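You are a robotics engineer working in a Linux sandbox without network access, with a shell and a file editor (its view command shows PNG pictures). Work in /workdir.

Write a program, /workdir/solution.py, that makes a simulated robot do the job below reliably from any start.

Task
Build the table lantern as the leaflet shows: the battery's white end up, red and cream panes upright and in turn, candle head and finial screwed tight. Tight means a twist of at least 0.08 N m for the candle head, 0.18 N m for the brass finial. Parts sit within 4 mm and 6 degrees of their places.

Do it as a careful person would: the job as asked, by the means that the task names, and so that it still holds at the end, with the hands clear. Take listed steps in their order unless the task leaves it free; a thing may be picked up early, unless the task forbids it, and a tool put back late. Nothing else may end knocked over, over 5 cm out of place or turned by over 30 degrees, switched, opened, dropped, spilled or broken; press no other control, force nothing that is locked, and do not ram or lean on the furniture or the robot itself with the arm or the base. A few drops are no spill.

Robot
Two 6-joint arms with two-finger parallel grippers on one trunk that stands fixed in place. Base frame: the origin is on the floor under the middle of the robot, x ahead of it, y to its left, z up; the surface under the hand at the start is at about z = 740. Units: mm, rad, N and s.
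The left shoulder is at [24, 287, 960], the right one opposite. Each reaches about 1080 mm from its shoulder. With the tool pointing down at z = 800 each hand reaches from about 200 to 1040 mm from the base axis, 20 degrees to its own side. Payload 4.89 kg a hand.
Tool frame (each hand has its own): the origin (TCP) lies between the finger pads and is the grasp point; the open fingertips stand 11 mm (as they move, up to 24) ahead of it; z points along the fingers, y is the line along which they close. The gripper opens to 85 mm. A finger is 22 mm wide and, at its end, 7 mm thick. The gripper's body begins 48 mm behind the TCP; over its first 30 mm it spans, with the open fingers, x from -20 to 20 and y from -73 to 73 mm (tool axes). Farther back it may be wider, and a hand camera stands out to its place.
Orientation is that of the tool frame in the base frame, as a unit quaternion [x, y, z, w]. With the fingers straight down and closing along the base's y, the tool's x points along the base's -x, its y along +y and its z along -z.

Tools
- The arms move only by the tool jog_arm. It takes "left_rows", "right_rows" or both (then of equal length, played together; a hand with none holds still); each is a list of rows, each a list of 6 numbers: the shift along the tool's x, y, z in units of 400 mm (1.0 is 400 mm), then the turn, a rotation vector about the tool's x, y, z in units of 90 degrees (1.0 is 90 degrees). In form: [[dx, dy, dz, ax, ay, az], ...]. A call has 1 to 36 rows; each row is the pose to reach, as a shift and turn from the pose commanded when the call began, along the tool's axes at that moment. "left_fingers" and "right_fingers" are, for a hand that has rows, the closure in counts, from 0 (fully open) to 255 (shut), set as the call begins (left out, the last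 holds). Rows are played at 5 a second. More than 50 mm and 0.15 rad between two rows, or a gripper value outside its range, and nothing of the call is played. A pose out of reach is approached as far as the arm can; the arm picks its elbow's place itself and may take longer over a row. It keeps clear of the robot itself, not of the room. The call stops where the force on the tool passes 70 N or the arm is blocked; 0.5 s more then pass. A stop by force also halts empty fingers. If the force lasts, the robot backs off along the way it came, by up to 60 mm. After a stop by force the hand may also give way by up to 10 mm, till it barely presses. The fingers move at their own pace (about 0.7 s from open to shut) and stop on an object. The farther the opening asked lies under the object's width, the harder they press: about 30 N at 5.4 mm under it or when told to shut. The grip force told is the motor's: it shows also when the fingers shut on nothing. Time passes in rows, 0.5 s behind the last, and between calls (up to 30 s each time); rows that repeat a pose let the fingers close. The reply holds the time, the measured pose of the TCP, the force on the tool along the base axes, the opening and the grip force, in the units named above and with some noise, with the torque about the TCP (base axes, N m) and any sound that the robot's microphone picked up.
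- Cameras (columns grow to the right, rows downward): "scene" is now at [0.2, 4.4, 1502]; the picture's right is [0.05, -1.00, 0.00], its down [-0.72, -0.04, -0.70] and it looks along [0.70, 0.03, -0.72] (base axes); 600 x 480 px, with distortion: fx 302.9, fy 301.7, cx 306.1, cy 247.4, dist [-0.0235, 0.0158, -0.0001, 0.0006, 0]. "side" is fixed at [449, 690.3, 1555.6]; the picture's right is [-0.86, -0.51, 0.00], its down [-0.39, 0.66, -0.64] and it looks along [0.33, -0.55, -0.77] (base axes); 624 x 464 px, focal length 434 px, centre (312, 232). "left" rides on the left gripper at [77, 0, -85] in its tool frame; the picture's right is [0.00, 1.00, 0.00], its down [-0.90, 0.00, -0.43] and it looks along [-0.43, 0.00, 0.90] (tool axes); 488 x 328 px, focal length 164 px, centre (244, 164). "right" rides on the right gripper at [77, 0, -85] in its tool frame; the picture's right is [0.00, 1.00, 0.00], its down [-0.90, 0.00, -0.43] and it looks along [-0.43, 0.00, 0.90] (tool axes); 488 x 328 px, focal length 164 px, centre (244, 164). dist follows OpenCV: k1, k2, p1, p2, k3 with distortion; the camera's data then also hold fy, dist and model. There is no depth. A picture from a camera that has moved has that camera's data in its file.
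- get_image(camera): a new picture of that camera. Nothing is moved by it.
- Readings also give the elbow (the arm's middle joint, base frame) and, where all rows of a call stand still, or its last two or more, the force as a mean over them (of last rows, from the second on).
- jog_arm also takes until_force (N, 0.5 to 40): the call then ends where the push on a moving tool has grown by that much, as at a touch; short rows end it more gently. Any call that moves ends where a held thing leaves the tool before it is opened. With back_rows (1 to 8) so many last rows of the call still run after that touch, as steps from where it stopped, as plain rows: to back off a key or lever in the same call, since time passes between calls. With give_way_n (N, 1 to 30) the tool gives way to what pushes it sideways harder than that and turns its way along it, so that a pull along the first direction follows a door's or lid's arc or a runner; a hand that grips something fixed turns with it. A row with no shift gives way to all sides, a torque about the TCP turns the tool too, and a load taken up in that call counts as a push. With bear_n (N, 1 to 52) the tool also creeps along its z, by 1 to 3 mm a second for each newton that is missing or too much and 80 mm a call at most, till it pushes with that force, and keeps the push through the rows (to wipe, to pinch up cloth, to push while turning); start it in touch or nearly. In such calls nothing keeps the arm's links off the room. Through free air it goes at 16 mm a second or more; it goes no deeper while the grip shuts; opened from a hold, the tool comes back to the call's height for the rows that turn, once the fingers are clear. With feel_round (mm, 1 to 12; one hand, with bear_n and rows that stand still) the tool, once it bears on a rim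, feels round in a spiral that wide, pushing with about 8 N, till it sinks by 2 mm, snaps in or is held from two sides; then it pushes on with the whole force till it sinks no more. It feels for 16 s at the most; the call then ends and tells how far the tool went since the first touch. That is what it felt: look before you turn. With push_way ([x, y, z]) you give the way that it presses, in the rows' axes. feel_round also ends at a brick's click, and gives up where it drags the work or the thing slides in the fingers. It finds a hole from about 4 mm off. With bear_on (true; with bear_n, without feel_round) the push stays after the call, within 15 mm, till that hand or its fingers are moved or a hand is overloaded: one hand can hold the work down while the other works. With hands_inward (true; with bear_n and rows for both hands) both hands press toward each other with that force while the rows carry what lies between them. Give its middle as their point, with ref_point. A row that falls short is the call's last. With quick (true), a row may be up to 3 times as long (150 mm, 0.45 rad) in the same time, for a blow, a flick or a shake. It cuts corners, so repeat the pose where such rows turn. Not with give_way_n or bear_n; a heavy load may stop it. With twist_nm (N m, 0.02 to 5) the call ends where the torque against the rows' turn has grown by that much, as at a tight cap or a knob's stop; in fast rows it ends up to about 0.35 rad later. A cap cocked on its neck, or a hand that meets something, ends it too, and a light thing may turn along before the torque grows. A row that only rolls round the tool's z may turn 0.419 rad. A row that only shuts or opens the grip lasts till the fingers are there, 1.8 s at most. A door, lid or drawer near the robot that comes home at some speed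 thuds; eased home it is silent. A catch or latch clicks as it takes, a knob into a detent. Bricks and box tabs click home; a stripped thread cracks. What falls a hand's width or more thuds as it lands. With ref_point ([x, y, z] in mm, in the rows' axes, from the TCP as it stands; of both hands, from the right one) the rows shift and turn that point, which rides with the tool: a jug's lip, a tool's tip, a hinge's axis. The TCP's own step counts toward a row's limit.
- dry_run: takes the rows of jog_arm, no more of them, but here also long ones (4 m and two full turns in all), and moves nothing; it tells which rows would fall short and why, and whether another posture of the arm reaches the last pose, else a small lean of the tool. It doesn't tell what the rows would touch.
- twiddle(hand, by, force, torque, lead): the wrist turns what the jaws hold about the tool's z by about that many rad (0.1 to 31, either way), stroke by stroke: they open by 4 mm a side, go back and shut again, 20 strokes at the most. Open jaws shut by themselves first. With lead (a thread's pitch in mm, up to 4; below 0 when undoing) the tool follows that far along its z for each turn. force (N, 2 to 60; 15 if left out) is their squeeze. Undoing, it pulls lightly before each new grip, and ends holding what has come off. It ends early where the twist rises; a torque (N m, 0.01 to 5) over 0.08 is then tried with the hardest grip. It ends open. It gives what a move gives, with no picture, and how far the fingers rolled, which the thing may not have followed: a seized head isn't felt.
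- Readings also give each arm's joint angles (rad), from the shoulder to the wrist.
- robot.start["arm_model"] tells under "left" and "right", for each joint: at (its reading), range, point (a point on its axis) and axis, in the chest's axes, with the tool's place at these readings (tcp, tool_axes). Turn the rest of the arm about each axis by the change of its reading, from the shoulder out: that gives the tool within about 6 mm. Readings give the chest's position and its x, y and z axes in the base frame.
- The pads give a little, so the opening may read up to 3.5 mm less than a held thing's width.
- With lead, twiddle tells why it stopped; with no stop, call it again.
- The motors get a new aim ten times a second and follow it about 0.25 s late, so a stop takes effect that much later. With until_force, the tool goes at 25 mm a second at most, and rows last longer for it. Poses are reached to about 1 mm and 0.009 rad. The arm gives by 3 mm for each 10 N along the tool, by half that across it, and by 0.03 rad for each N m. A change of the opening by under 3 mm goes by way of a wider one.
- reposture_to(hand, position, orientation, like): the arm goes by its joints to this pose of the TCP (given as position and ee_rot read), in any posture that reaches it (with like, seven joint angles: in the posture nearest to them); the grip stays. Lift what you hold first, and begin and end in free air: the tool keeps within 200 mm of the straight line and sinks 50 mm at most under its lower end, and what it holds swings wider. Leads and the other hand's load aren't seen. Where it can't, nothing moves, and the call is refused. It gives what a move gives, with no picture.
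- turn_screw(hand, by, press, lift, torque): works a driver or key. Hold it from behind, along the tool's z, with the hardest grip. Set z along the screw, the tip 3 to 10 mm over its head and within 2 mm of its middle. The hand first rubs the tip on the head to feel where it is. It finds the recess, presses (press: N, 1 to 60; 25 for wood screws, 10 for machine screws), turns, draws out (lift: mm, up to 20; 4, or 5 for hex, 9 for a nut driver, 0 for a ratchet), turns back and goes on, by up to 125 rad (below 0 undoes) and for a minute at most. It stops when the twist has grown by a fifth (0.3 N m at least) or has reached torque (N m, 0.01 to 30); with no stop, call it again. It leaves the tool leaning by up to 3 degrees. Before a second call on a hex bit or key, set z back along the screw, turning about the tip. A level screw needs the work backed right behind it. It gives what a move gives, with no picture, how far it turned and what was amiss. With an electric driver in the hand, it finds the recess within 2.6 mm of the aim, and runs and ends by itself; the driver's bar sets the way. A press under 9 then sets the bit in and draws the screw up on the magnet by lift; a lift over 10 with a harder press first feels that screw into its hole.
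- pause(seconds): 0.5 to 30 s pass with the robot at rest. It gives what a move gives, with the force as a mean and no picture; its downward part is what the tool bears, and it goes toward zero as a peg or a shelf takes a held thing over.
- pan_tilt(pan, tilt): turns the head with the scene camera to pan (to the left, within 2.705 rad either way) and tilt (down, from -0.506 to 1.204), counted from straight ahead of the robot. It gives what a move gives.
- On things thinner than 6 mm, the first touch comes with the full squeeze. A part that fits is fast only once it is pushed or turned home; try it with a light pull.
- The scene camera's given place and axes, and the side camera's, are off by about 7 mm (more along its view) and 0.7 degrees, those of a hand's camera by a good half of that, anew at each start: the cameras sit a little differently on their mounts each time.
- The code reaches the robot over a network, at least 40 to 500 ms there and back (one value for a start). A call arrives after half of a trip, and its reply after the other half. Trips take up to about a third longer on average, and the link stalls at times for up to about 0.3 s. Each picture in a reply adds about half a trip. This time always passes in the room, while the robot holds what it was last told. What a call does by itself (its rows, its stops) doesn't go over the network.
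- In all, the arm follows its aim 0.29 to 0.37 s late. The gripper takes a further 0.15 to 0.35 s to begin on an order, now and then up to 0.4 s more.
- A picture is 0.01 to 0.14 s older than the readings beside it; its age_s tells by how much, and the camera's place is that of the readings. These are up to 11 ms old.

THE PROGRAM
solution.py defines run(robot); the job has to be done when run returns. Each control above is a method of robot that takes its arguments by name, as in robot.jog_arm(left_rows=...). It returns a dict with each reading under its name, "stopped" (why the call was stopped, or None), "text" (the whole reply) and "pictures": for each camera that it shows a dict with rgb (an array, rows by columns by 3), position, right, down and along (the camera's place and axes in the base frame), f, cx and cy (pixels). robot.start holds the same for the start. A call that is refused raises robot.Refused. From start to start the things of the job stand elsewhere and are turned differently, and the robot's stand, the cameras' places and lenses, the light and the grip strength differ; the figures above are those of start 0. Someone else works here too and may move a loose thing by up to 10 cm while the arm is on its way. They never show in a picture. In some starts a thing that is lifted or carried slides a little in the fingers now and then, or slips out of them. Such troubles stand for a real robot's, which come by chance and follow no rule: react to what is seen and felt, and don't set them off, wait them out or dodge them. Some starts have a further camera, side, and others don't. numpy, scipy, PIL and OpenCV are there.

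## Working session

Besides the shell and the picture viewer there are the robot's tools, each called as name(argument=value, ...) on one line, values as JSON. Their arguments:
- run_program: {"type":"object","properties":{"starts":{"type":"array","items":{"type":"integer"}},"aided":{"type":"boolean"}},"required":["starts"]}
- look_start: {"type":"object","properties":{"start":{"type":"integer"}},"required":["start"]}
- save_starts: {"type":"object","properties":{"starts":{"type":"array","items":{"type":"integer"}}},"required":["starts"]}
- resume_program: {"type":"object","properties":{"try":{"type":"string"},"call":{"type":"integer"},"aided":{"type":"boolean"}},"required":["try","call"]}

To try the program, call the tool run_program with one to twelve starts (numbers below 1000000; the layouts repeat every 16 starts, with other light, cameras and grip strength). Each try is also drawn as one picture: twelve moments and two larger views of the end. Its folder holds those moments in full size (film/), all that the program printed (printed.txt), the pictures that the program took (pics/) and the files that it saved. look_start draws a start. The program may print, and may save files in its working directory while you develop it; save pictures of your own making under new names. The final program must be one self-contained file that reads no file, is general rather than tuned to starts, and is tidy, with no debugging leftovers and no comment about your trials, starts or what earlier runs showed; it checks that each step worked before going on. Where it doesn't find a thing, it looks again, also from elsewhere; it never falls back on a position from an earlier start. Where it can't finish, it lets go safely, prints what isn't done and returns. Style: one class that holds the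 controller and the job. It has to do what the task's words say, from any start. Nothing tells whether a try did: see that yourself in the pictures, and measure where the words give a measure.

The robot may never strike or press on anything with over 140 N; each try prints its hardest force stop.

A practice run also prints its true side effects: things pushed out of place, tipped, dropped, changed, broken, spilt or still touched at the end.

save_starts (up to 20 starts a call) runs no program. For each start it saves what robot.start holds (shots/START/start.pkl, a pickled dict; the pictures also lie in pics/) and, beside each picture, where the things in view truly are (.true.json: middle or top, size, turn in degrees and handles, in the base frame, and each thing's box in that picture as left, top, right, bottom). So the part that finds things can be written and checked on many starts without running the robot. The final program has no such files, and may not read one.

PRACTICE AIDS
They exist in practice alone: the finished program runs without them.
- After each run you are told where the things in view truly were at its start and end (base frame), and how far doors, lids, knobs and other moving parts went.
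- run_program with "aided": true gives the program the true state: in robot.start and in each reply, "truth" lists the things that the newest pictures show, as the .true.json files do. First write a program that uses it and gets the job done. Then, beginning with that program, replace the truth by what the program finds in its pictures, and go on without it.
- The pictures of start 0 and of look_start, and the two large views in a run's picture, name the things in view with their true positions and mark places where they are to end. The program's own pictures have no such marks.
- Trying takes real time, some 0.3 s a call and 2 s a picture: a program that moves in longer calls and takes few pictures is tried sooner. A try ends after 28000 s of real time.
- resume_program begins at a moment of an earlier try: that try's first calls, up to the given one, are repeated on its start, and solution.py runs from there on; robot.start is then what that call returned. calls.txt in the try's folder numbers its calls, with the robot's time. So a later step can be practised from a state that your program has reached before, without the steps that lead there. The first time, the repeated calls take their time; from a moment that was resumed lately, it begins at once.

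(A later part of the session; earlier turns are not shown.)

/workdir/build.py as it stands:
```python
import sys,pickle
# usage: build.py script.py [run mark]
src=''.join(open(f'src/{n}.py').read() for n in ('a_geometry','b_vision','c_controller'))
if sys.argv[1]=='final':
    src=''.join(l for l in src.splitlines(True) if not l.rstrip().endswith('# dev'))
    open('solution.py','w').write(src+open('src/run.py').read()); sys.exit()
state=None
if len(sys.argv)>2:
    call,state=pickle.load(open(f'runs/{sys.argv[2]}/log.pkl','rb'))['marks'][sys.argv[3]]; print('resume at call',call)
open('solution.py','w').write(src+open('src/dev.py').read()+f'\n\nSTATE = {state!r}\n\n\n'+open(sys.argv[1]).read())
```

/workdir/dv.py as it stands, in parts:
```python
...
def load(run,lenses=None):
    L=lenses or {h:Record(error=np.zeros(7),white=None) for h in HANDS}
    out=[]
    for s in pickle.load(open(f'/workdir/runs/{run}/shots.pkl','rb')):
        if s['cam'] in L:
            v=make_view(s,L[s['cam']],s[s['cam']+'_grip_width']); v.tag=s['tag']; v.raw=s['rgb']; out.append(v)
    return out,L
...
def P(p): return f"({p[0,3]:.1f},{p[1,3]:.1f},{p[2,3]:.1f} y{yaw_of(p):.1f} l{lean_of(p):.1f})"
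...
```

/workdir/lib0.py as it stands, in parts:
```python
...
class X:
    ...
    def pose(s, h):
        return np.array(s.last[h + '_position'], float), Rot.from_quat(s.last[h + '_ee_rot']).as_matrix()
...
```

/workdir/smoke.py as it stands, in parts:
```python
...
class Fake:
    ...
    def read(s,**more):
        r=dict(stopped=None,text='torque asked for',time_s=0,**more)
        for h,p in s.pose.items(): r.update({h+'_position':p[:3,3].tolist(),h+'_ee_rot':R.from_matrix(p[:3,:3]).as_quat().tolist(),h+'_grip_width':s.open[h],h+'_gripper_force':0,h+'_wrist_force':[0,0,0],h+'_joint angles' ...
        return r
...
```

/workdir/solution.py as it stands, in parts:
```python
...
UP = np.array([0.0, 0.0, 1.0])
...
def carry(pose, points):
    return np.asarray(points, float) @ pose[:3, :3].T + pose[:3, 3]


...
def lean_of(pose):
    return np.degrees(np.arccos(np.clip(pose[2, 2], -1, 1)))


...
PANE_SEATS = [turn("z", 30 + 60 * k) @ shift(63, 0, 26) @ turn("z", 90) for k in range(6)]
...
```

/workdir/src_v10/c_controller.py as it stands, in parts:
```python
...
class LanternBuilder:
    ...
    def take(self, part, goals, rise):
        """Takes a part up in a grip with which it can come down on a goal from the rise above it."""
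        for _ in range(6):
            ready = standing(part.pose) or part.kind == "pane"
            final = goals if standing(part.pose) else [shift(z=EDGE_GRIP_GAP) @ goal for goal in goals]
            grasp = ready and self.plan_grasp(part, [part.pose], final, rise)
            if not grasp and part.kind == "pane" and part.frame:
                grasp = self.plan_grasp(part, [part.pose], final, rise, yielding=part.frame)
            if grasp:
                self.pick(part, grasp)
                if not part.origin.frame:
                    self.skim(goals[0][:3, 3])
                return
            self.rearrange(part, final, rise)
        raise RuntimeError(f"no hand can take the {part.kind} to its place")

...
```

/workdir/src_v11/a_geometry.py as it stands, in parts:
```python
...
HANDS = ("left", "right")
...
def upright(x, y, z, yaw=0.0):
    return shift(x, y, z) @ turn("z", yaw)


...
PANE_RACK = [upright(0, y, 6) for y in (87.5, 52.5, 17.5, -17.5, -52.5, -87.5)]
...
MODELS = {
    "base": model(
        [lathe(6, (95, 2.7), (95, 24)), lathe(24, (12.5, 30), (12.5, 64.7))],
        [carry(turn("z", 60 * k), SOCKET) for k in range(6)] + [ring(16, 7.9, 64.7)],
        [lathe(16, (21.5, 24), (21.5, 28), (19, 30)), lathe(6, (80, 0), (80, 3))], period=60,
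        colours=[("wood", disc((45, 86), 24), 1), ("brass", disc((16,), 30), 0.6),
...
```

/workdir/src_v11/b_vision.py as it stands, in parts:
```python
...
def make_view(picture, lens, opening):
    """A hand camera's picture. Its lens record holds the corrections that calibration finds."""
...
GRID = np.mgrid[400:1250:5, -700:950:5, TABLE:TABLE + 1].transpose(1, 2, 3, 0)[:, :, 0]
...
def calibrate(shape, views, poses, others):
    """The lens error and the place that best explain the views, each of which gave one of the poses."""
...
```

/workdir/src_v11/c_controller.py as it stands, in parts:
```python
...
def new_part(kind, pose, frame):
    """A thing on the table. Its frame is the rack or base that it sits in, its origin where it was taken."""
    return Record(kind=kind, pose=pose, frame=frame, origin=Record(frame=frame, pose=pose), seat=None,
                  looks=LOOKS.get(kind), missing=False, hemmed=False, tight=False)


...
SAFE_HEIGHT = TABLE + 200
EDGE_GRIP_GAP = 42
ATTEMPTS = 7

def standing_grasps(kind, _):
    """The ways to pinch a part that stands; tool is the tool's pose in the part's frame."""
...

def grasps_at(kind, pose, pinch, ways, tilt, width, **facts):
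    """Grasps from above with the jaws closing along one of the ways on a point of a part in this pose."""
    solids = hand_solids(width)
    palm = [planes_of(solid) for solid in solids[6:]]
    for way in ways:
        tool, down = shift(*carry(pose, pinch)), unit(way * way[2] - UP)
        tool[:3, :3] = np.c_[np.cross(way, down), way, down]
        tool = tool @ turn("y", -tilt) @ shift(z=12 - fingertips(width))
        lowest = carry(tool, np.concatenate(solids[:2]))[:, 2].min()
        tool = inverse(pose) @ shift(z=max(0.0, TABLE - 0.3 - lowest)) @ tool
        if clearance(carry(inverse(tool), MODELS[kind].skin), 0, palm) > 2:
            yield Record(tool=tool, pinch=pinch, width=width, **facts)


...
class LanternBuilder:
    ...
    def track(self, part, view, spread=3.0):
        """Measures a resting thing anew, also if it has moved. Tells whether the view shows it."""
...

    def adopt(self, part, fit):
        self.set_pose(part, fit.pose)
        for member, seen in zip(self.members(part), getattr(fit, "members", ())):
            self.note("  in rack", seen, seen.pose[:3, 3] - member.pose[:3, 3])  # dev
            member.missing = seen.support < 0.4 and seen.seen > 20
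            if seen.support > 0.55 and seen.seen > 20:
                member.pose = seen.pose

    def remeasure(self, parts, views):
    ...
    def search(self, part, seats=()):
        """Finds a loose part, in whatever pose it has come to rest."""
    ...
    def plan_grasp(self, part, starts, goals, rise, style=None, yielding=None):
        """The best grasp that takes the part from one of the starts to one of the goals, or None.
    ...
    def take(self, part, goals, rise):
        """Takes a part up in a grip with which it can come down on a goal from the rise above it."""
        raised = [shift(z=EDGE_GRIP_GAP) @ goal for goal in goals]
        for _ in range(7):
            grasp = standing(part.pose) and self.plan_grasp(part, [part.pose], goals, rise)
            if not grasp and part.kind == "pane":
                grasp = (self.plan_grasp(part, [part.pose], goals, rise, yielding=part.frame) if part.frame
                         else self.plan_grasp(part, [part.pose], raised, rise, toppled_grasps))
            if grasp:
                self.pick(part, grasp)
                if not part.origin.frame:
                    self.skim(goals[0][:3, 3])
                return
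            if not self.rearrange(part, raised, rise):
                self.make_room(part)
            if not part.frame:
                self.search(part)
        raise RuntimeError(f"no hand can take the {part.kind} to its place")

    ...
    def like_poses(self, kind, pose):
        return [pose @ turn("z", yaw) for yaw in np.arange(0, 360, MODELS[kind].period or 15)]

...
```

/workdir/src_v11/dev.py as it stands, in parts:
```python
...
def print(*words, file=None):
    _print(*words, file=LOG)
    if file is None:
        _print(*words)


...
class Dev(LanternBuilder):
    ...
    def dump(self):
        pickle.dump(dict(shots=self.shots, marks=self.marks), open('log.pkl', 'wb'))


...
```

View /workdir/v/a.png

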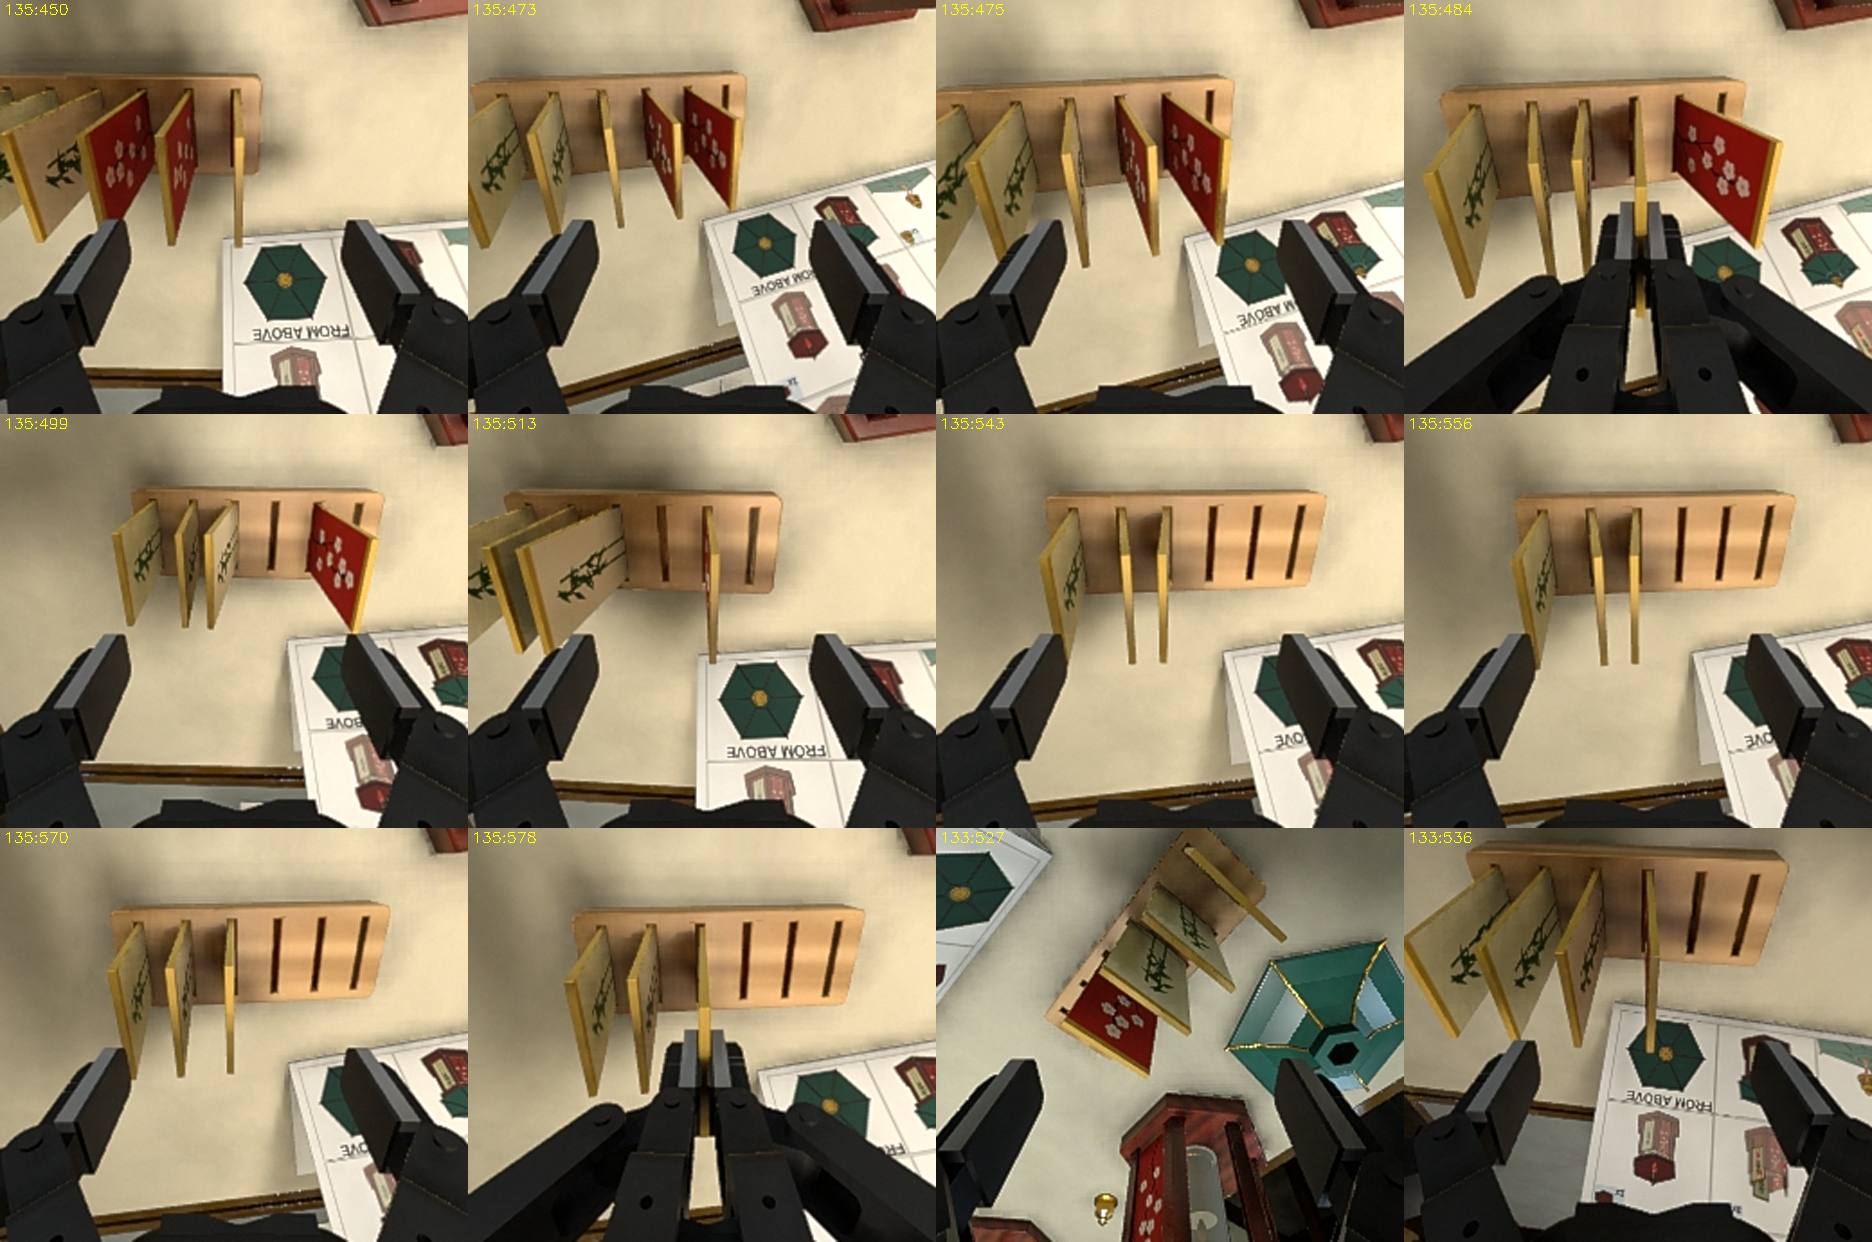

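```bash
cd /workdir && export OMP_NUM_THREADS=1 OPENBLAS_NUM_THREADS=1; cat runs/040_start135/pics/450_right.json | tr -d '\n ' | cut -c1-500; echo; grep -n "def make_view" -A28 src/b_vision.py; grep -n "def fit_pose" -A45 src/b_vision.py; grep -n "def sureness" -A5 src/b_vision.py; grep -n "def freedom" -A8 src/b_vision.py; grep -n "PANE_RACK\|POST_RACK" src/a_geometry.py; sed -n 1,40p dv.py
```

```text
{"position":[771.7,-97.7,992.4],"right":[0.0383,0.9985,-0.0393],"down":[0.9018,-0.0176,0.4318],"along":[0.4304,-0.052,-0.9012],"f":164.5,"cx":244.0,"cy":164.0,"age_s":0.037}

5:def make_view(picture, lens, opening):
6-    """A hand camera's picture. Its lens record holds the corrections that calibration finds."""
7-    axes = np.array([picture["right"], picture["down"], picture["along"]], float).T
8-    told = twist(picture["position"], Rotation.from_matrix(axes).as_rotvec())
9-    rgb = cv2.GaussianBlur(np.asarray(picture["rgb"], np.float32), (0, 0), 0.6)
10-    return Record(rgb=rgb, told=told, tool=told @ inverse(CAMERA_MOUNT), lens=lens, f=picture["f"],
11-                  centre=np.array([picture["cx"], picture["cy"]]) - 0.5, maps=None,
12-                  gripper=[planes_of(solid) for solid in hand_solids(opening)[:7]])
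13-
14-
15-def camera_of(view):
16-    return view.told @ twist(view.lens.error[:3], view.lens.error[3:6])
17-
18-
19-def project(view, points):
20-    local = carry(inverse(camera_of(view)), points)
21-    focal = view.f * (1 + view.lens.error[6])
22-    return focal * local[..., :2] / np.maximum(local[..., 2:], 1.0) + view.centre
23-
24-
25-def in_picture(view, pixels, border=3):
26-    size = np.array(view.rgb.shape[1::-1])
27-    return ((pixels > border) & (pixels < size - 1 - border)).all(axis=-1)
28-
29-
30-def behind_gripper(view, points, grow):
31-    to_tool = inverse(view.tool)
32-    local, eye = carry(to_tool, points), carry(to_tool, camera_of(view)[:3, 3])
33-    return np.any([hidden(local, eye, planes, grow) for planes in view.gripper], axis=0)
348:def fit_pose(shape, pose, views, spread, others=(), pivot=(0, 0, 0), search=True):
349-    """Fits a model to the views. Gives the pose, the edges in sight and the share of them found."""
350-    random = np.random.default_rng(0)
351-    pivot, step = carry(pose, pivot), np.zeros(6)
352-    for scale in (1.0, 0.35) if search else ():
353-        step += search_pose(shape, nudged(pose, step, pivot), views, spread * scale,
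354-                            pivot + step[:3], others, random)
355-    amount, support, seen = np.linalg.pinv(spread) @ step, 0.0, 0
356-    for reach in (2.5, 2.0, 1.5, 1.5):
357-        step = spread @ amount
358-        normal, pull, found, total = np.eye(6), -amount, 0.0, 0.0
359-        for view in views:
360-            edges = visible_edges(shape, nudged(pose, step, pivot), view, others)
361-            if len(edges.points):
362-                offsets, share = edge_offsets(edges, reach)
363-                moves = edge_jacobians(edges, pivot + step[:3])[0] @ spread
364-                weights = edge_weights(edges, offsets, share, reach)
365-                normal += moves.T @ (moves * weights[:, None])
366-                pull += moves.T @ (offsets * weights)
367-                found += edges_met(edges, offsets, share)
368-                total += edges.weight.sum()
369-        amount = amount + np.linalg.solve(normal, pull)
370-        support, seen = found / max(total, 6.0), total
371-    return Record(pose=nudged(pose, spread @ amount, pivot), support=support, seen=seen)
372-
373-
374-def sureness(fit):
375-    """A fit's support, counted for less where few edges were in sight."""
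376-    return fit.support * fit.seen / (fit.seen + 20)
377-
378-
379-def adjust_lens(shape, pose, views, others, reach, sightings=None):
380-    """One step that adjusts the lens error and a part's place together; gives the new place.
381-
382-    It matches the edges in the views or, with sightings, where each view showed the whole part.
383-    """
384-    lens, stiffness = views[0].lens, np.array([3, 3, 5, 0.006, 0.006, 0.006, 0.003]) ** -2.0
385-    normal, pull = np.diag(np.r_[stiffness, 0.01, 0.01, 100]), np.r_[-stiffness * lens.error, 0, 0, 0]
386-    for index, view in enumerate(views):
387-        edges = visible_edges(shape, pose, view, others)
388-        if not len(edges.points):
389-            continue
390-        if sightings:
391-            shown = camera_of(view) @ sightings[index] @ inverse(pose)
392-            pixels = project(view, carry(shown, edges.points))
393-            offsets, share = ((pixels - edges.pixels) * edges.normals).sum(axis=1), 0.02
374:def sureness(fit):
375-    """A fit's support, counted for less where few edges were in sight."""
376-    return fit.support * fit.seen / (fit.seen + 20)
377-
378-
379-def adjust_lens(shape, pose, views, others, reach, sightings=None):
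308:def freedom(x=0.0, y=0.0, z=0.0, roll=0.0, pitch=0.0, yaw=0.0, axes=np.eye(4)):
309-    """How far a pose may be off along and about some axes, as a matrix of standard steps."""
310-    spread = np.r_[x, y, z, np.radians([roll, pitch, yaw])]
311-    return np.kron(np.eye(2), axes[:3, :3]) * spread
312-
313-
314-def search_pose(shape, pose, views, spread, pivot, others, random):
315-    """The pose within the spread at which the model's edges meet the most edges in the views."""
316-    sets = [visible_edges(shape, pose, view, others) for view in views]
249:POST_RACK = [upright(x, y, 6, 180) for x in (-27, 27) for y in (-70, 0, 70)]
250:PANE_RACK = [upright(0, y, 6) for y in (87.5, 52.5, 17.5, -17.5, -52.5, -87.5)]
297:        [box(98.5, 200.4, 0, 30.5)], [carry(seat, ring(16, 14.7, 24.5)) for seat in POST_RACK],
301:        [box(79.6, 214.2, 0, 28.4)], [carry(seat, box(63, 5.6, 22.4, 22.4)[0]) for seat in PANE_RACK],
import pickle,time,sys
exec(open('/workdir/src/a_geometry.py').read()); exec(open('/workdir/src/b_vision.py').read())
from mont import mont
import truth
np.set_printoptions(suppress=True,linewidth=200,precision=2)
def load(run,lenses=None):
    L=lenses or {h:Record(error=np.zeros(7),white=None) for h in HANDS}
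    out=[]
    for s in pickle.load(open(f'/workdir/runs/{run}/shots.pkl','rb')):
        if s['cam'] in L:
            v=make_view(s,L[s['cam']],s[s['cam']+'_grip_width']); v.tag=s['tag']; v.raw=s['rgb']; out.append(v)
    return out,L
def draw(v,items,sc=2,others=(),crop=True,gain=1):
    im=cv2.resize((np.asarray(v.raw)[:,:,::-1]*float(gain)).clip(0,255).astype(np.uint8),None,fx=sc,fy=sc,interpolation=cv2.INTER_CUBIC); al=[]
    for kind,pose in items:
        e=visible_edges(MODELS[kind] if isinstance(kind,str) else kind,pose,v,others)
        if not len(e.points): continue
        off,sh=edge_offsets(e,1.5); al.append(e.pixels)
        for p,o,s in zip((e.pixels+.5)*sc-.5,off,sh):
            cv2.circle(im,(int(p[0]*16),int(p[1]*16)),14,(0,255,0) if abs(o)<.9 and s>.25 else (255,0,255),-1,cv2.LINE_AA,4)
    if crop and al:
        al=np.concatenate(al); lo=np.maximum(al.min(0)-12,0)*sc; hi=(al.max(0)+12)*sc
        im=im[int(lo[1]):int(hi[1]),int(lo[0]):int(hi[0])].copy()
    cv2.putText(im,v.tag,(3,14),0,.45,(0,255,255),1)
    return im
def P(p): return f"({p[0,3]:.1f},{p[1,3]:.1f},{p[2,3]:.1f} y{yaw_of(p):.1f} l{lean_of(p):.1f})"
exec(open('/workdir/src/c_controller.py').read())
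import glob,os
def shots(run):
    run=glob.glob(f'/workdir/runs/{run}*')[0]
    S=pickle.load(open(run+'/log.pkl','rb'))['shots']; out={}
    files=sorted([f for f in glob.glob(run+'/pics/*.png') if f.endswith(('left.png','right.png'))],key=lambda f:int(os.path.basename(f).split('_')[0]))[-len(S):]
    for s,f in zip(S,files):
        out[s['call']]=(s,f)
    return out
def getview(S,call,error=None):
    s,f=S[call]; rgb=cv2.imread(f)[:,:,::-1]; t=s['told']
    v=make_view(dict(rgb=rgb,right=t[:3,0],down=t[:3,1],along=t[:3,2],position=t[:3,3],f=s['f'],cx=s['centre'][0]+.5,cy=s['centre'][1]+.5),Record(error=s['error'] if error is None else error,white=s['white']),s['opening'])
    v.raw=rgb; v.tag=str(call); v.parts=s['parts']; v.held=s['held']; v.hand=s['hand']
    return v
```

```bash
cd /workdir && export OMP_NUM_THREADS=1 OPENBLAS_NUM_THREADS=1; cat > t51.py <<'EOF'
from dv import *
import json
R='runs/040_start135/pics/'
class B(LanternBuilder):
    def __init__(s):
        s.lenses={h:Record(error=np.zeros(7),white=None) for h in HANDS}; s.parts={}; s.held=None; s.table=np.full(GRID.shape[:2],100.); s.wall=1e9
    def note(s,*w): print(*[(f"{P(x.pose)} s{x.support:.2f} n{x.seen:.0f}" if isinstance(x,Record) else x) for x in w])
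def view(b,c,opening=85):
    f=glob.glob(R+f'{c:03d}_*.json')[0]; d=json.load(open(f)); d['rgb']=cv2.imread(f[:-4]+'png')[:,:,::-1]
    v=make_view(d,b.lenses['right' if 'right' in f else 'left'],opening); v.raw=d['rgb']; v.tag=str(c); return v
if __name__=='__main__':
    b=B()
    if not os.path.exists('v/lens135.pkl'):
        cs=sorted(int(os.path.basename(f).split('_')[0]) for f in glob.glob(R+'*_right.json')); cs=[c for c in cs if 18<c<62]; print(cs)
        base=b.parts['base']=new_part('base',upright(803,100,740,-30),None); V=[];Ps=[]
        for c in cs[:10]:
            v=view(b,c); b.track(base,v,4); V.append(v); Ps.append(base.pose)
        fit=calibrate(MODELS['base'],V,Ps,[]); print(fit.error,fit.support); pickle.dump(fit.error,open('v/lens135.pkl','wb')); del b.parts['base']
    b.lenses['right'].error=pickle.load(open('v/lens135.pkl','rb'))
    rack=b.parts['pane rack']=new_part('pane rack',upright(842,-193.5,740,-2),None)
    for k,s in enumerate(PANE_RACK): b.parts[f'pane {k}']=new_part('pane',rack.pose@s,rack)
    for c,sp in ((440,5),(442,3),(448,4),(450,2),(473,4),(475,2)):
        if c==473: del b.parts['pane 0']
        print('--',c); b.track(rack,view(b,c),sp)
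EOF
python3 t51.py 2>&1 | cut -c1-130
```

```text
[52, 55, 59]
  track base (802.6,100.6,740.0 y-30.4 l0.0) s0.95 n153 [-0.37  0.6 ]
  track base (802.4,101.2,740.0 y-30.4 l0.0) s0.92 n165 [-0.25  0.61]
  track base (801.9,100.6,740.0 y-30.3 l0.0) s0.83 n178 [-0.48 -0.63]
[-0.83  1.45  1.25  0.01  0.    0.    0.  ] 0.9178875919080415
-- 440
  track pane rack (842.0,-197.0,740.0 y-2.3 l0.0) s0.90 n571 [-0.02 -3.53]
  in rack (845.4,-109.6,746.0 y-2.3 l1.0) s0.84 n66 [-0.04 -0.04  0.  ]
  in rack (844.1,-144.4,746.0 y-2.3 l2.7) s0.95 n91 [0.02 0.2  0.  ]
  in rack (842.6,-179.2,746.0 y-2.4 l2.6) s0.97 n87 [-0.07  0.3   0.  ]
  in rack (841.5,-214.4,746.0 y-2.3 l2.7) s0.95 n85 [0.2  0.14 0.  ]
  in rack (840.1,-249.4,746.0 y-2.4 l2.8) s0.92 n86 [0.17 0.11 0.  ]
  in rack (838.6,-284.4,746.0 y-2.4 l2.9) s0.75 n90 [0.07 0.04 0.  ]
-- 442
  track pane rack (842.0,-196.7,740.0 y-2.4 l0.0) s0.94 n600 [-0.03  0.32]
  in rack (845.7,-109.3,746.0 y-2.3 l2.8) s0.91 n83 [ 0.16  0.05 -0.  ]
  in rack (844.0,-143.9,746.0 y-2.3 l2.6) s0.95 n90 [-0.14  0.18 -0.01]
  in rack (842.6,-178.7,746.0 y-2.5 l2.5) s0.97 n87 [-0.02  0.2  -0.01]
  in rack (841.4,-214.0,746.0 y-2.1 l2.6) s0.99 n103 [-0.06  0.08 -0.  ]
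  in rack (839.9,-249.1,746.0 y-2.4 l2.8) s0.90 n87 [-0.05  0.01 -0.  ]
  in rack (838.4,-284.1,746.0 y-2.4 l2.8) s0.93 n85 [ 0. -0.  0.]
-- 448
  track pane rack (841.9,-195.1,740.0 y-2.2 l0.0) s0.95 n622 [-0.03  1.64]
  in rack (845.4,-107.7,746.0 y-2.0 l1.9) s0.97 n103 [ 0.07 -0.07  0.  ]
  in rack (843.4,-142.6,746.0 y-2.4 l2.0) s0.98 n87 [-0.35 -0.36  0.02]
  in rack (841.8,-177.3,746.0 y-2.3 l1.9) s0.90 n82 [-0.69 -0.23  0.01]
  in rack (840.6,-212.5,746.0 y-2.1 l1.9) s0.96 n93 [-0.76 -0.13  0.01]
  in rack (839.3,-247.5,746.0 y-2.1 l2.0) s0.96 n94 [-0.79 -0.08  0.  ]
  in rack (837.2,-282.4,746.0 y-2.0 l3.8) s0.93 n93 [-1.49  0.03  0.  ]
-- 450
  track pane rack (842.9,-195.0,740.0 y-1.7 l0.0) s0.91 n604 [0.98 0.05]
  in rack (845.7,-107.7,746.0 y-2.1 l1.8) s0.98 n106 [-0.03 -0.08  0.  ]
  in rack (843.6,-142.9,746.0 y-2.2 l2.1) s0.93 n91 [-0.39 -0.42  0.02]
  in rack (842.1,-177.5,746.0 y-2.1 l1.9) s0.93 n61 [-0.5  -0.26  0.01]
  in rack (840.9,-212.6,746.0 y-1.9 l2.0) s0.95 n95 [-0.81 -0.16  0.01]
  in rack (839.1,-247.4,746.0 y-1.7 l3.8) s0.89 n94 [-1.5   0.01 -0.  ]
  in rack (837.8,-282.5,746.0 y-1.5 l4.0) s0.84 n94 [-1.09 -0.12  0.01]
-- 473
  track pane rack (841.7,-196.0,740.0 y-2.4 l0.0) s0.92 n518 [-1.15 -1.02]
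  in rack (843.7,-143.9,746.0 y-2.7 l3.1) s0.81 n91 [ 0.58  0.12 -0.01]
  in rack (841.8,-178.4,746.0 y-2.5 l2.9) s0.94 n88 [ 0.61  0.17 -0.01]
  in rack (840.7,-213.7,746.0 y-2.3 l3.1) s0.99 n104 [ 1.09 -0.08  0.  ]
  in rack (839.1,-248.3,746.0 y-2.5 l3.0) s0.89 n65 [ 1.69  0.09 -0.  ]
  in rack (837.8,-283.4,746.0 y-2.2 l3.1) s0.93 n94 [2.19 0.08 0.  ]
-- 475
  track pane rack (841.8,-196.3,740.0 y-2.4 l0.0) s0.95 n487 [ 0.06 -0.29]
  in rack (843.4,-143.9,746.0 y-2.3 l3.0) s0.94 n95 [-0.32  0.25 -0.01]
  in rack (841.9,-178.5,746.0 y-2.4 l3.0) s0.98 n92 [ 0.01  0.17 -0.01]
  in rack (840.8,-213.9,746.0 y-2.3 l3.2) s0.93 n91 [ 0.11  0.09 -0.01]
  in rack (839.7,-248.6,746.0 y-2.2 l3.2) s0.98 n56 [ 0.62  0.06 -0.01]
  in rack (838.2,-283.6,746.0 y-2.3 l3.2) s0.97 n84 [ 0.46  0.12 -0.01]
```

```bash
cd /workdir && export OMP_NUM_THREADS=1 OPENBLAS_NUM_THREADS=1; cat > t52.py <<'EOF'
from t51 import *
b=B()
for c in (440,442,444,446,448,450,458,473,475,484,487,493,499,511,513,520,541,543,554,556,568,570,578,593,595,619):
    t=view(b,c).tool; print(c,P(t),'side lean',round(np.degrees(np.arcsin(t[2,1])),1))
print(sorted(os.path.basename(f)[:-5] for f in glob.glob(R+'0*.json')))
EOF
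python3 t52.py; sed -n 316,347p src/b_vision.py; sed -n 476,498p runs/040_start135/calls.txt | tr '\n' ';'
```

```text
440 (845.2,-194.8,939.7 y6.3 l179.8) side lean 0.1
442 (845.4,-196.6,939.8 y-0.2 l179.8) side lean 0.1
444 (841.0,-267.8,940.3 y-0.2 l179.8) side lean 0.1
446 (848.3,-127.1,940.0 y-0.2 l179.9) side lean -0.1
448 (848.1,-104.0,939.6 y-2.2 l177.2) side lean -2.8
450 (848.2,-104.0,907.9 y-2.2 l177.7) side lean -2.3
458 (845.3,-104.2,892.0 y-2.2 l178.4) side lean -1.6
473 (842.9,-176.4,939.3 y-2.0 l164.8) side lean 15.2
475 (842.9,-171.8,905.9 y-2.9 l167.1) side lean 12.9
484 (841.9,-171.3,895.5 y-2.9 l167.1) side lean 12.9
487 (652.8,80.9,1050.8 y35.7 l179.3) side lean -0.7
493 (652.2,81.5,890.0 y35.3 l178.8) side lean -1.1
499 (843.0,-171.9,940.9 y-2.4 l177.1) side lean -2.8
511 (847.4,-102.1,939.4 y-2.3 l175.4) side lean -4.5
513 (847.5,-103.7,907.7 y-2.8 l175.4) side lean -4.5
520 (846.7,-101.1,892.1 y-3.2 l175.5) side lean -4.5
541 (841.7,-189.1,941.1 y-3.0 l175.7) side lean 4.3
543 (842.5,-188.8,909.5 y-3.0 l175.7) side lean 4.3
554 (842.1,-190.1,940.6 y-3.7 l175.3) side lean 4.6
556 (841.8,-191.0,909.2 y-3.1 l175.3) side lean 4.6
568 (841.5,-190.1,941.6 y-3.5 l175.4) side lean 4.6
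570 (842.6,-190.8,911.4 y-3.5 l175.4) side lean 4.6
578 (841.9,-189.4,900.2 y-3.3 l175.4) side lean 4.6
593 (841.5,-215.5,939.3 y-3.2 l179.8) side lean 0.2
595 (840.9,-215.8,908.4 y-3.2 l179.7) side lean 0.3
619 (839.0,-241.6,937.7 y-3.0 l175.5) side lean -4.5
['000_left', '000_right', '000_scene', '000_side', '005_right', '007_right', '011_left', '014_left', '016_left', '020_left', '022_left', '025_left', '028_left', '030_left', '033_left', '037_left', '040_left', '042_left', '045_left', '052_right', '055_right', '059_right', '063_right', '065_right', '068_right', '075_left', '077_left', '080_left', '082_left', '085_left', '087_left', '091_left', '093_left', '096_left']
    sets = [visible_edges(shape, pose, view, others) for view in views]
    sets = [edges for edges in sets if len(edges.points)]
    if not sets:
        return np.zeros(6)
    moves = np.concatenate([edge_jacobians(edges, pivot)[0] for edges in sets]) @ spread
    reach = float(np.clip(np.ceil(2.5 * np.linalg.norm(moves, axis=1).max()), 2, 30))
    share = np.concatenate([edge_profiles(edges, reach)[2] * 1.5 * edges.weight[:, None]
                            for edges in sets])
    share = (share - 0.7 * ndimage.uniform_filter1d(share, 21, axis=1)) / len(share)
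    tries, rows = np.zeros((1, 6)), np.arange(len(share))
    for scale, count in ((1.1, 2500), (0.3, 800), (0.1, 400)):
        tries = np.r_[tries, tries[random.integers(len(tries), size=count)]
                      + random.normal(size=(count, 6)) * scale * spread.any(axis=0)]
        columns = np.clip(np.rint((tries @ moves.T + reach) * 4).astype(int), 0, share.shape[1] - 1)
        scores = share[rows, columns].sum(axis=1) - 0.004 * (tries ** 2).sum(axis=1)
        tries = tries[np.argsort(-scores)[:12]]
    return spread @ tries[0]


def edges_met(edges, offsets, share):
    return (edges.weight * ramp(share, 0.1, 0.4) * ramp(np.abs(offsets), 1.3, 0.6)).sum()


def height_support(shape, pose, view, others):
    """Of the model's edges that tell its height, the share that the view shows at this pose."""
    edges = visible_edges(shape, pose, view, others)
    if not len(edges.points):
        return 0.0
    edges.weight = edges.weight * edge_jacobians(edges, pose[:3, 3])[0][:, 2] ** 2
    return edges_met(edges, *edge_offsets(edges, 1.5)) / (edges.weight.sum() + 1)


476 1029.8 s jog_arm;477 1030.7 s jog_arm;478 1031.7 s jog_arm;479 1034.2 s jog_arm;480 1039.0 s jog_arm;481 1042.5 s jog_arm;482 1042.6 s get_image;483 1044.5 s jog_arm;484 1046.8 s jog_arm;485 1046.9 s get_image;486 1050.3 s jog_arm;487 1052.2 s jog_arm;488 1052.3 s get_image;489 1054.0 s jog_arm;490 1054.1 s get_image;491 1056.7 s jog_arm;492 1057.7 s jog_arm;493 1059.6 s jog_arm;494 1061.2 s jog_arm;495 1062.7 s jog_arm;496 1064.7 s jog_arm;497 1067.0 s jog_arm;498 1069.0 s jog_arm;
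```

```bash
cd /workdir && python3 - <<'EOF'
import glob,re,numpy as np
tot={'pane':[], 'post':[]}; runs=0
for f in sorted(glob.glob('runs/03[0-9]_start*/log.txt')):
    kind=None; n=0
    for l in open(f):
        m=re.search(r'(track|remeasured) (\w+) rack',l)
        if m: kind=m[2]
        m=re.search(r'in rack \(.* l(\S+)\) s(\S+) n(\d+)',l)
        if m and kind and float(m[2])>.55 and int(m[3])>20:
            tot[kind].append(float(m[1])); n+=1
            if float(m[1])>6.2 and '130' not in f: print(f[5:17],kind,l.strip()[:90])
    runs+=n>0
print(runs)
for k,v in tot.items(): print(k,len(v),np.percentile(v,[50,90,99,99.9]))
EOF
grep -l "met something at the pane" runs/*/printed.txt; grep -n "def hand_solids" -A22 src/a_geometry.py
```

```text
032_start81/ pane [530]   in rack (808.4,-168.0,745.9 y9.9 l8.7) s0.94 n103 [-0.08 -0.   -0.01]
032_start81/ pane [532]   in rack (808.4,-168.1,746.0 y9.7 l8.7) s0.86 n105 [0.19 0.09 0.02]
57
pane 3247 [2.5    3.7    4.6    5.1508]
post 2269 [ 0.3  0.6  1.  24.9]
runs/026_start43/printed.txt
runs/026_start50/printed.txt
runs/032_start77/printed.txt
runs/032_start86/printed.txt
runs/035_start104/printed.txt
runs/040_start135/printed.txt
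368:def hand_solids(opening):
369-    """Convex bodies that cover the gripper, in the tool's frame."""
370-    inner, tip = opening / 2, fingertips(opening)
371-    knuckle = -70 - 25 * (opening / 85) ** 2
372-    finger = [(11.5, [(inner, tip), (inner + 7, tip), (inner + 13, tip - 7), (inner + 13, tip - 38),
373-                      (inner, tip - 38)]),
374-              (14, [(inner, tip - 37), (inner + 14, tip - 37), (inner + 33, tip - 46),
375-                    (70, knuckle), (30, -95), (inner, tip - 50)]),
376-              (19.5, [(inner + 1, tip - 46), (inner + 12, tip - 42), (22, -90), (6, -85)])]
377-    solids = [np.array([(x, side * y, z) for x in (-half, half) for y, z in outline])
378-              for half, outline in finger for side in (-1, 1)]
379-    return solids + [box(40, 76, -100, -48), lathe(12, (39, -280), (39, -95)),
380-                     carry(shift(-45), box(26, 38, -124, -80)),
381-                     carry(shift(68), box(62, 32, -122, -80))]
382-
383-
384-def hidden(points, eye, planes, grow):
385-    """Which points a convex body, grown by a margin, hides from the eye."""
386-    start = points @ planes[:, :3].T + planes[:, 3] - grow
387-    rate = (eye - points) @ planes[:, :3].T
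388-    crossing = -start / np.where(np.abs(rate) < 1e-9, 1e-9, rate)
389-    enters = np.where(rate < 0, crossing, 0).max(axis=1)
390-    leaves = np.where(rate >= 0, crossing, 1).min(axis=1)
```

```bash
cd /workdir && grep -nE "^\[(4[89][0-9]|5[0-4][0-9])\]|again" runs/032_start81/log.txt | grep -E "in rack \(80[78]|FOUND|again|DROP|plan pane|gripped" | cut -c1-170 | head -20
```

```text
174:the post was dropped on purpose; looking again
340:the pane was dropped on purpose; looking again
373:[494] plan pane 1 2 ('right', '(-0.0,0.0,118.4 y-0.0 l180.0)', '(805.6,-162.3,864.4 y10.0 l177.8)', 39)
386:[506]   gripped 4.0 17.3 [0.2, 0.5, 1.2]
388:[509] DROP pane 1 7 24 (805.8,-167.2,912.7 y10.0 l2.7)
390:the pane was dropped on purpose; looking again
402:[527] FOUND pane (808.4,-168.3,745.9 y10.1 l8.8) [ 799.54 -164.79  807.71] 0.91 True
403:[527] plan pane 1 2 ('right', '(-0.0,0.0,118.4 y-0.0 l180.0)', '(791.6,-161.6,863.0 y10.1 l171.2)', 36)
405:[530]   in rack (808.4,-168.0,745.9 y9.9 l8.7) s0.94 n103 [-0.08 -0.   -0.01]
411:[532]   in rack (808.4,-168.1,746.0 y9.7 l8.7) s0.86 n105 [0.19 0.09 0.02]
416:[536]   gripped 4.3 17.8 [0.9, 0.8, 0.6]
479:the pane was dropped on purpose; looking again
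590:the finial was dropped on purpose; looking again
812:no hand can take the finial to its place; looking again
1054:no hand can take the finial to its place; looking again
1237:no hand can take the finial to its place; looking again
1422:no hand can take the finial to its place; looking again
1643:no hand can take the finial to its place; looking again
1828:no hand can take the finial to its place; looking again
```

```bash
cd /workdir && export OMP_NUM_THREADS=1 OPENBLAS_NUM_THREADS=1; python3 - <<'EOF'
p='src/c_controller.py'; s=open(p).read()
a='''            if seen.support > 0.55 and seen.seen > 20:
                member.pose = seen.pose
'''
assert s.count(a)==1
s=s.replace(a,'''            possible = lean_of(seen.pose) < max(LEAN_IN_RACK, lean_of(member.pose) + 1)
            if possible and seen.support > 0.55 and seen.seen > 20:
                member.pose = seen.pose
''')
s=s.replace('''EDGE_GRIP_GAP = 42
''','''LEAN_IN_RACK = 6.5
EDGE_GRIP_GAP = 42
''')
s=s.replace('''def grasps_at(''','''def narrow_grasps(kind, pose):
    """The ways to pinch a pane that stands, with the jaws barely open so that they pass its neighbours."""
    for grasp in standing_grasps(kind, pose):
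        grasp.opening = grasp.width + 5.5
        yield grasp


def grasps_at(''',1)
a='''            if not grasp and part.kind == "pane":
                grasp = (self.plan_grasp(part, [part.pose], goals, rise, yielding=part.frame) if part.frame
                         else self.plan_grasp(part, [part.pose], raised, rise, toppled_grasps))
'''
assert s.count(a)==1
s=s.replace(a,'''            if not grasp and part.kind == "pane" and part.frame:
                grasp = self.plan_grasp(part, [part.pose], goals, rise, narrow_grasps, yielding=part.frame)
            elif not grasp and part.kind == "pane":
                grasp = self.plan_grasp(part, [part.pose], raised, rise, toppled_grasps)
''')
s=s.replace('''    def adopt(self, part, fit):
''','''    def adopt(self, part, fit):
        """Takes over a fit's pose, and those of the parts in a rack where they are credible."""
''')
open(p,'w').write(s)
EOF
cat > t53.py <<'EOF'
from t51 import *
b=B(); b.failed_pinches=[]; b.lenses['right'].error=pickle.load(open('v/lens135.pkl','rb'))
rack=b.parts['pane rack']=new_part('pane rack',upright(842,-196,740,-2.3),None); base=b.parts['base']=new_part('base',upright(689,31,740,-24),None)
for k in (3,4,5): b.parts[f'pane {k}']=new_part('pane',rack.pose@PANE_RACK[k],rack)
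for c in (541,543): b.track(rack,view(b,c),3)
p=b.parts['pane 3']; b.pick=lambda part,g: print('pick with opening',g.opening); b.skim=lambda *a:None
b.take(p,b.like_poses('pane',base.pose@PANE_SEATS[1]),140)
t=[carry(b.parts[f'pane {k}'].pose,UP*125) for k in (3,4)]; print('tops apart',np.linalg.norm(t[0]-t[1]))
EOF
python3 t53.py | cut -c1-150; rm -rf src_v12; cp -r src src_v12; python3 build.py final; awk 'length>110' solution.py; grep -nE "# dev|self\.note|self\.mark|traceback|pickle|open\(|truth" solution.py; timeout 300 python3 smoke.py 035_start106 2>&1 | tail -3; cp solution.py final_v12.py; diff final_v11.py final_v12.py
```

```text
  track pane rack (843.2,-163.2,740.0 y-3.1 l0.0) s0.94 n361 [ 1.2  32.83]
  in rack (842.1,-180.7,746.0 y-3.1 l4.2) s0.92 n85 [-0.2  -0.04  0.  ]
  in rack (840.3,-215.5,746.0 y-3.1 l4.4) s0.98 n85 [-0.09  0.09  0.  ]
  in rack (838.4,-250.7,746.0 y-3.3 l4.6) s0.94 n87 [-0.18 -0.13  0.  ]
  track pane rack (842.9,-163.1,740.0 y-3.1 l0.0) s0.95 n353 [-0.26  0.03]
  in rack (842.0,-180.4,746.0 y-3.1 l4.3) s0.97 n89 [0.25 0.24 0.02]
  in rack (840.0,-215.7,746.0 y-3.1 l4.5) s1.00 n106 [ 0.04 -0.26  0.02]
  in rack (838.0,-250.8,746.0 y-3.5 l4.6) s0.80 n52 [ 0.07 -0.14  0.01]
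plan pane 1 2 False
plan pane 1 2 ('right', '(-0.0,0.0,118.4 y-0.0 l180.0)', '(841.5,-189.4,864.1 y-3.1 l175.7)', 11)
pick with opening 9.5
tops apart 16.097559425704155
The lantern is built.
946a947
> LEAN_IN_RACK = 6.5
960a962,968
> def narrow_grasps(kind, pose):
>     """The ways to pinch a pane that stands, with the jaws barely open so that they pass its neighbours."""
>     for grasp in standing_grasps(kind, pose):
>         grasp.opening = grasp.width + 5.5
>         yield grasp
> 
> 
1318a1327
>         """Takes over a fit's pose, and those of the parts in a rack where they are credible."""
1322c1331,1332
<             if seen.support > 0.55 and seen.seen > 20:
---
>             possible = lean_of(seen.pose) < max(LEAN_IN_RACK, lean_of(member.pose) + 1)
>             if possible and seen.support > 0.55 and seen.seen > 20:
1666,1668c1676,1679
<             if not grasp and part.kind == "pane":
<                 grasp = (self.plan_grasp(part, [part.pose], goals, rise, yielding=part.frame) if part.frame
<                          else self.plan_grasp(part, [part.pose], raised, rise, toppled_grasps))
---
>             if not grasp and part.kind == "pane" and part.frame:
>                 grasp = self.plan_grasp(part, [part.pose], goals, rise, narrow_grasps, yielding=part.frame)
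>             elif not grasp and part.kind == "pane":
>                 grasp = self.plan_grasp(part, [part.pose], raised, rise, toppled_grasps)
```

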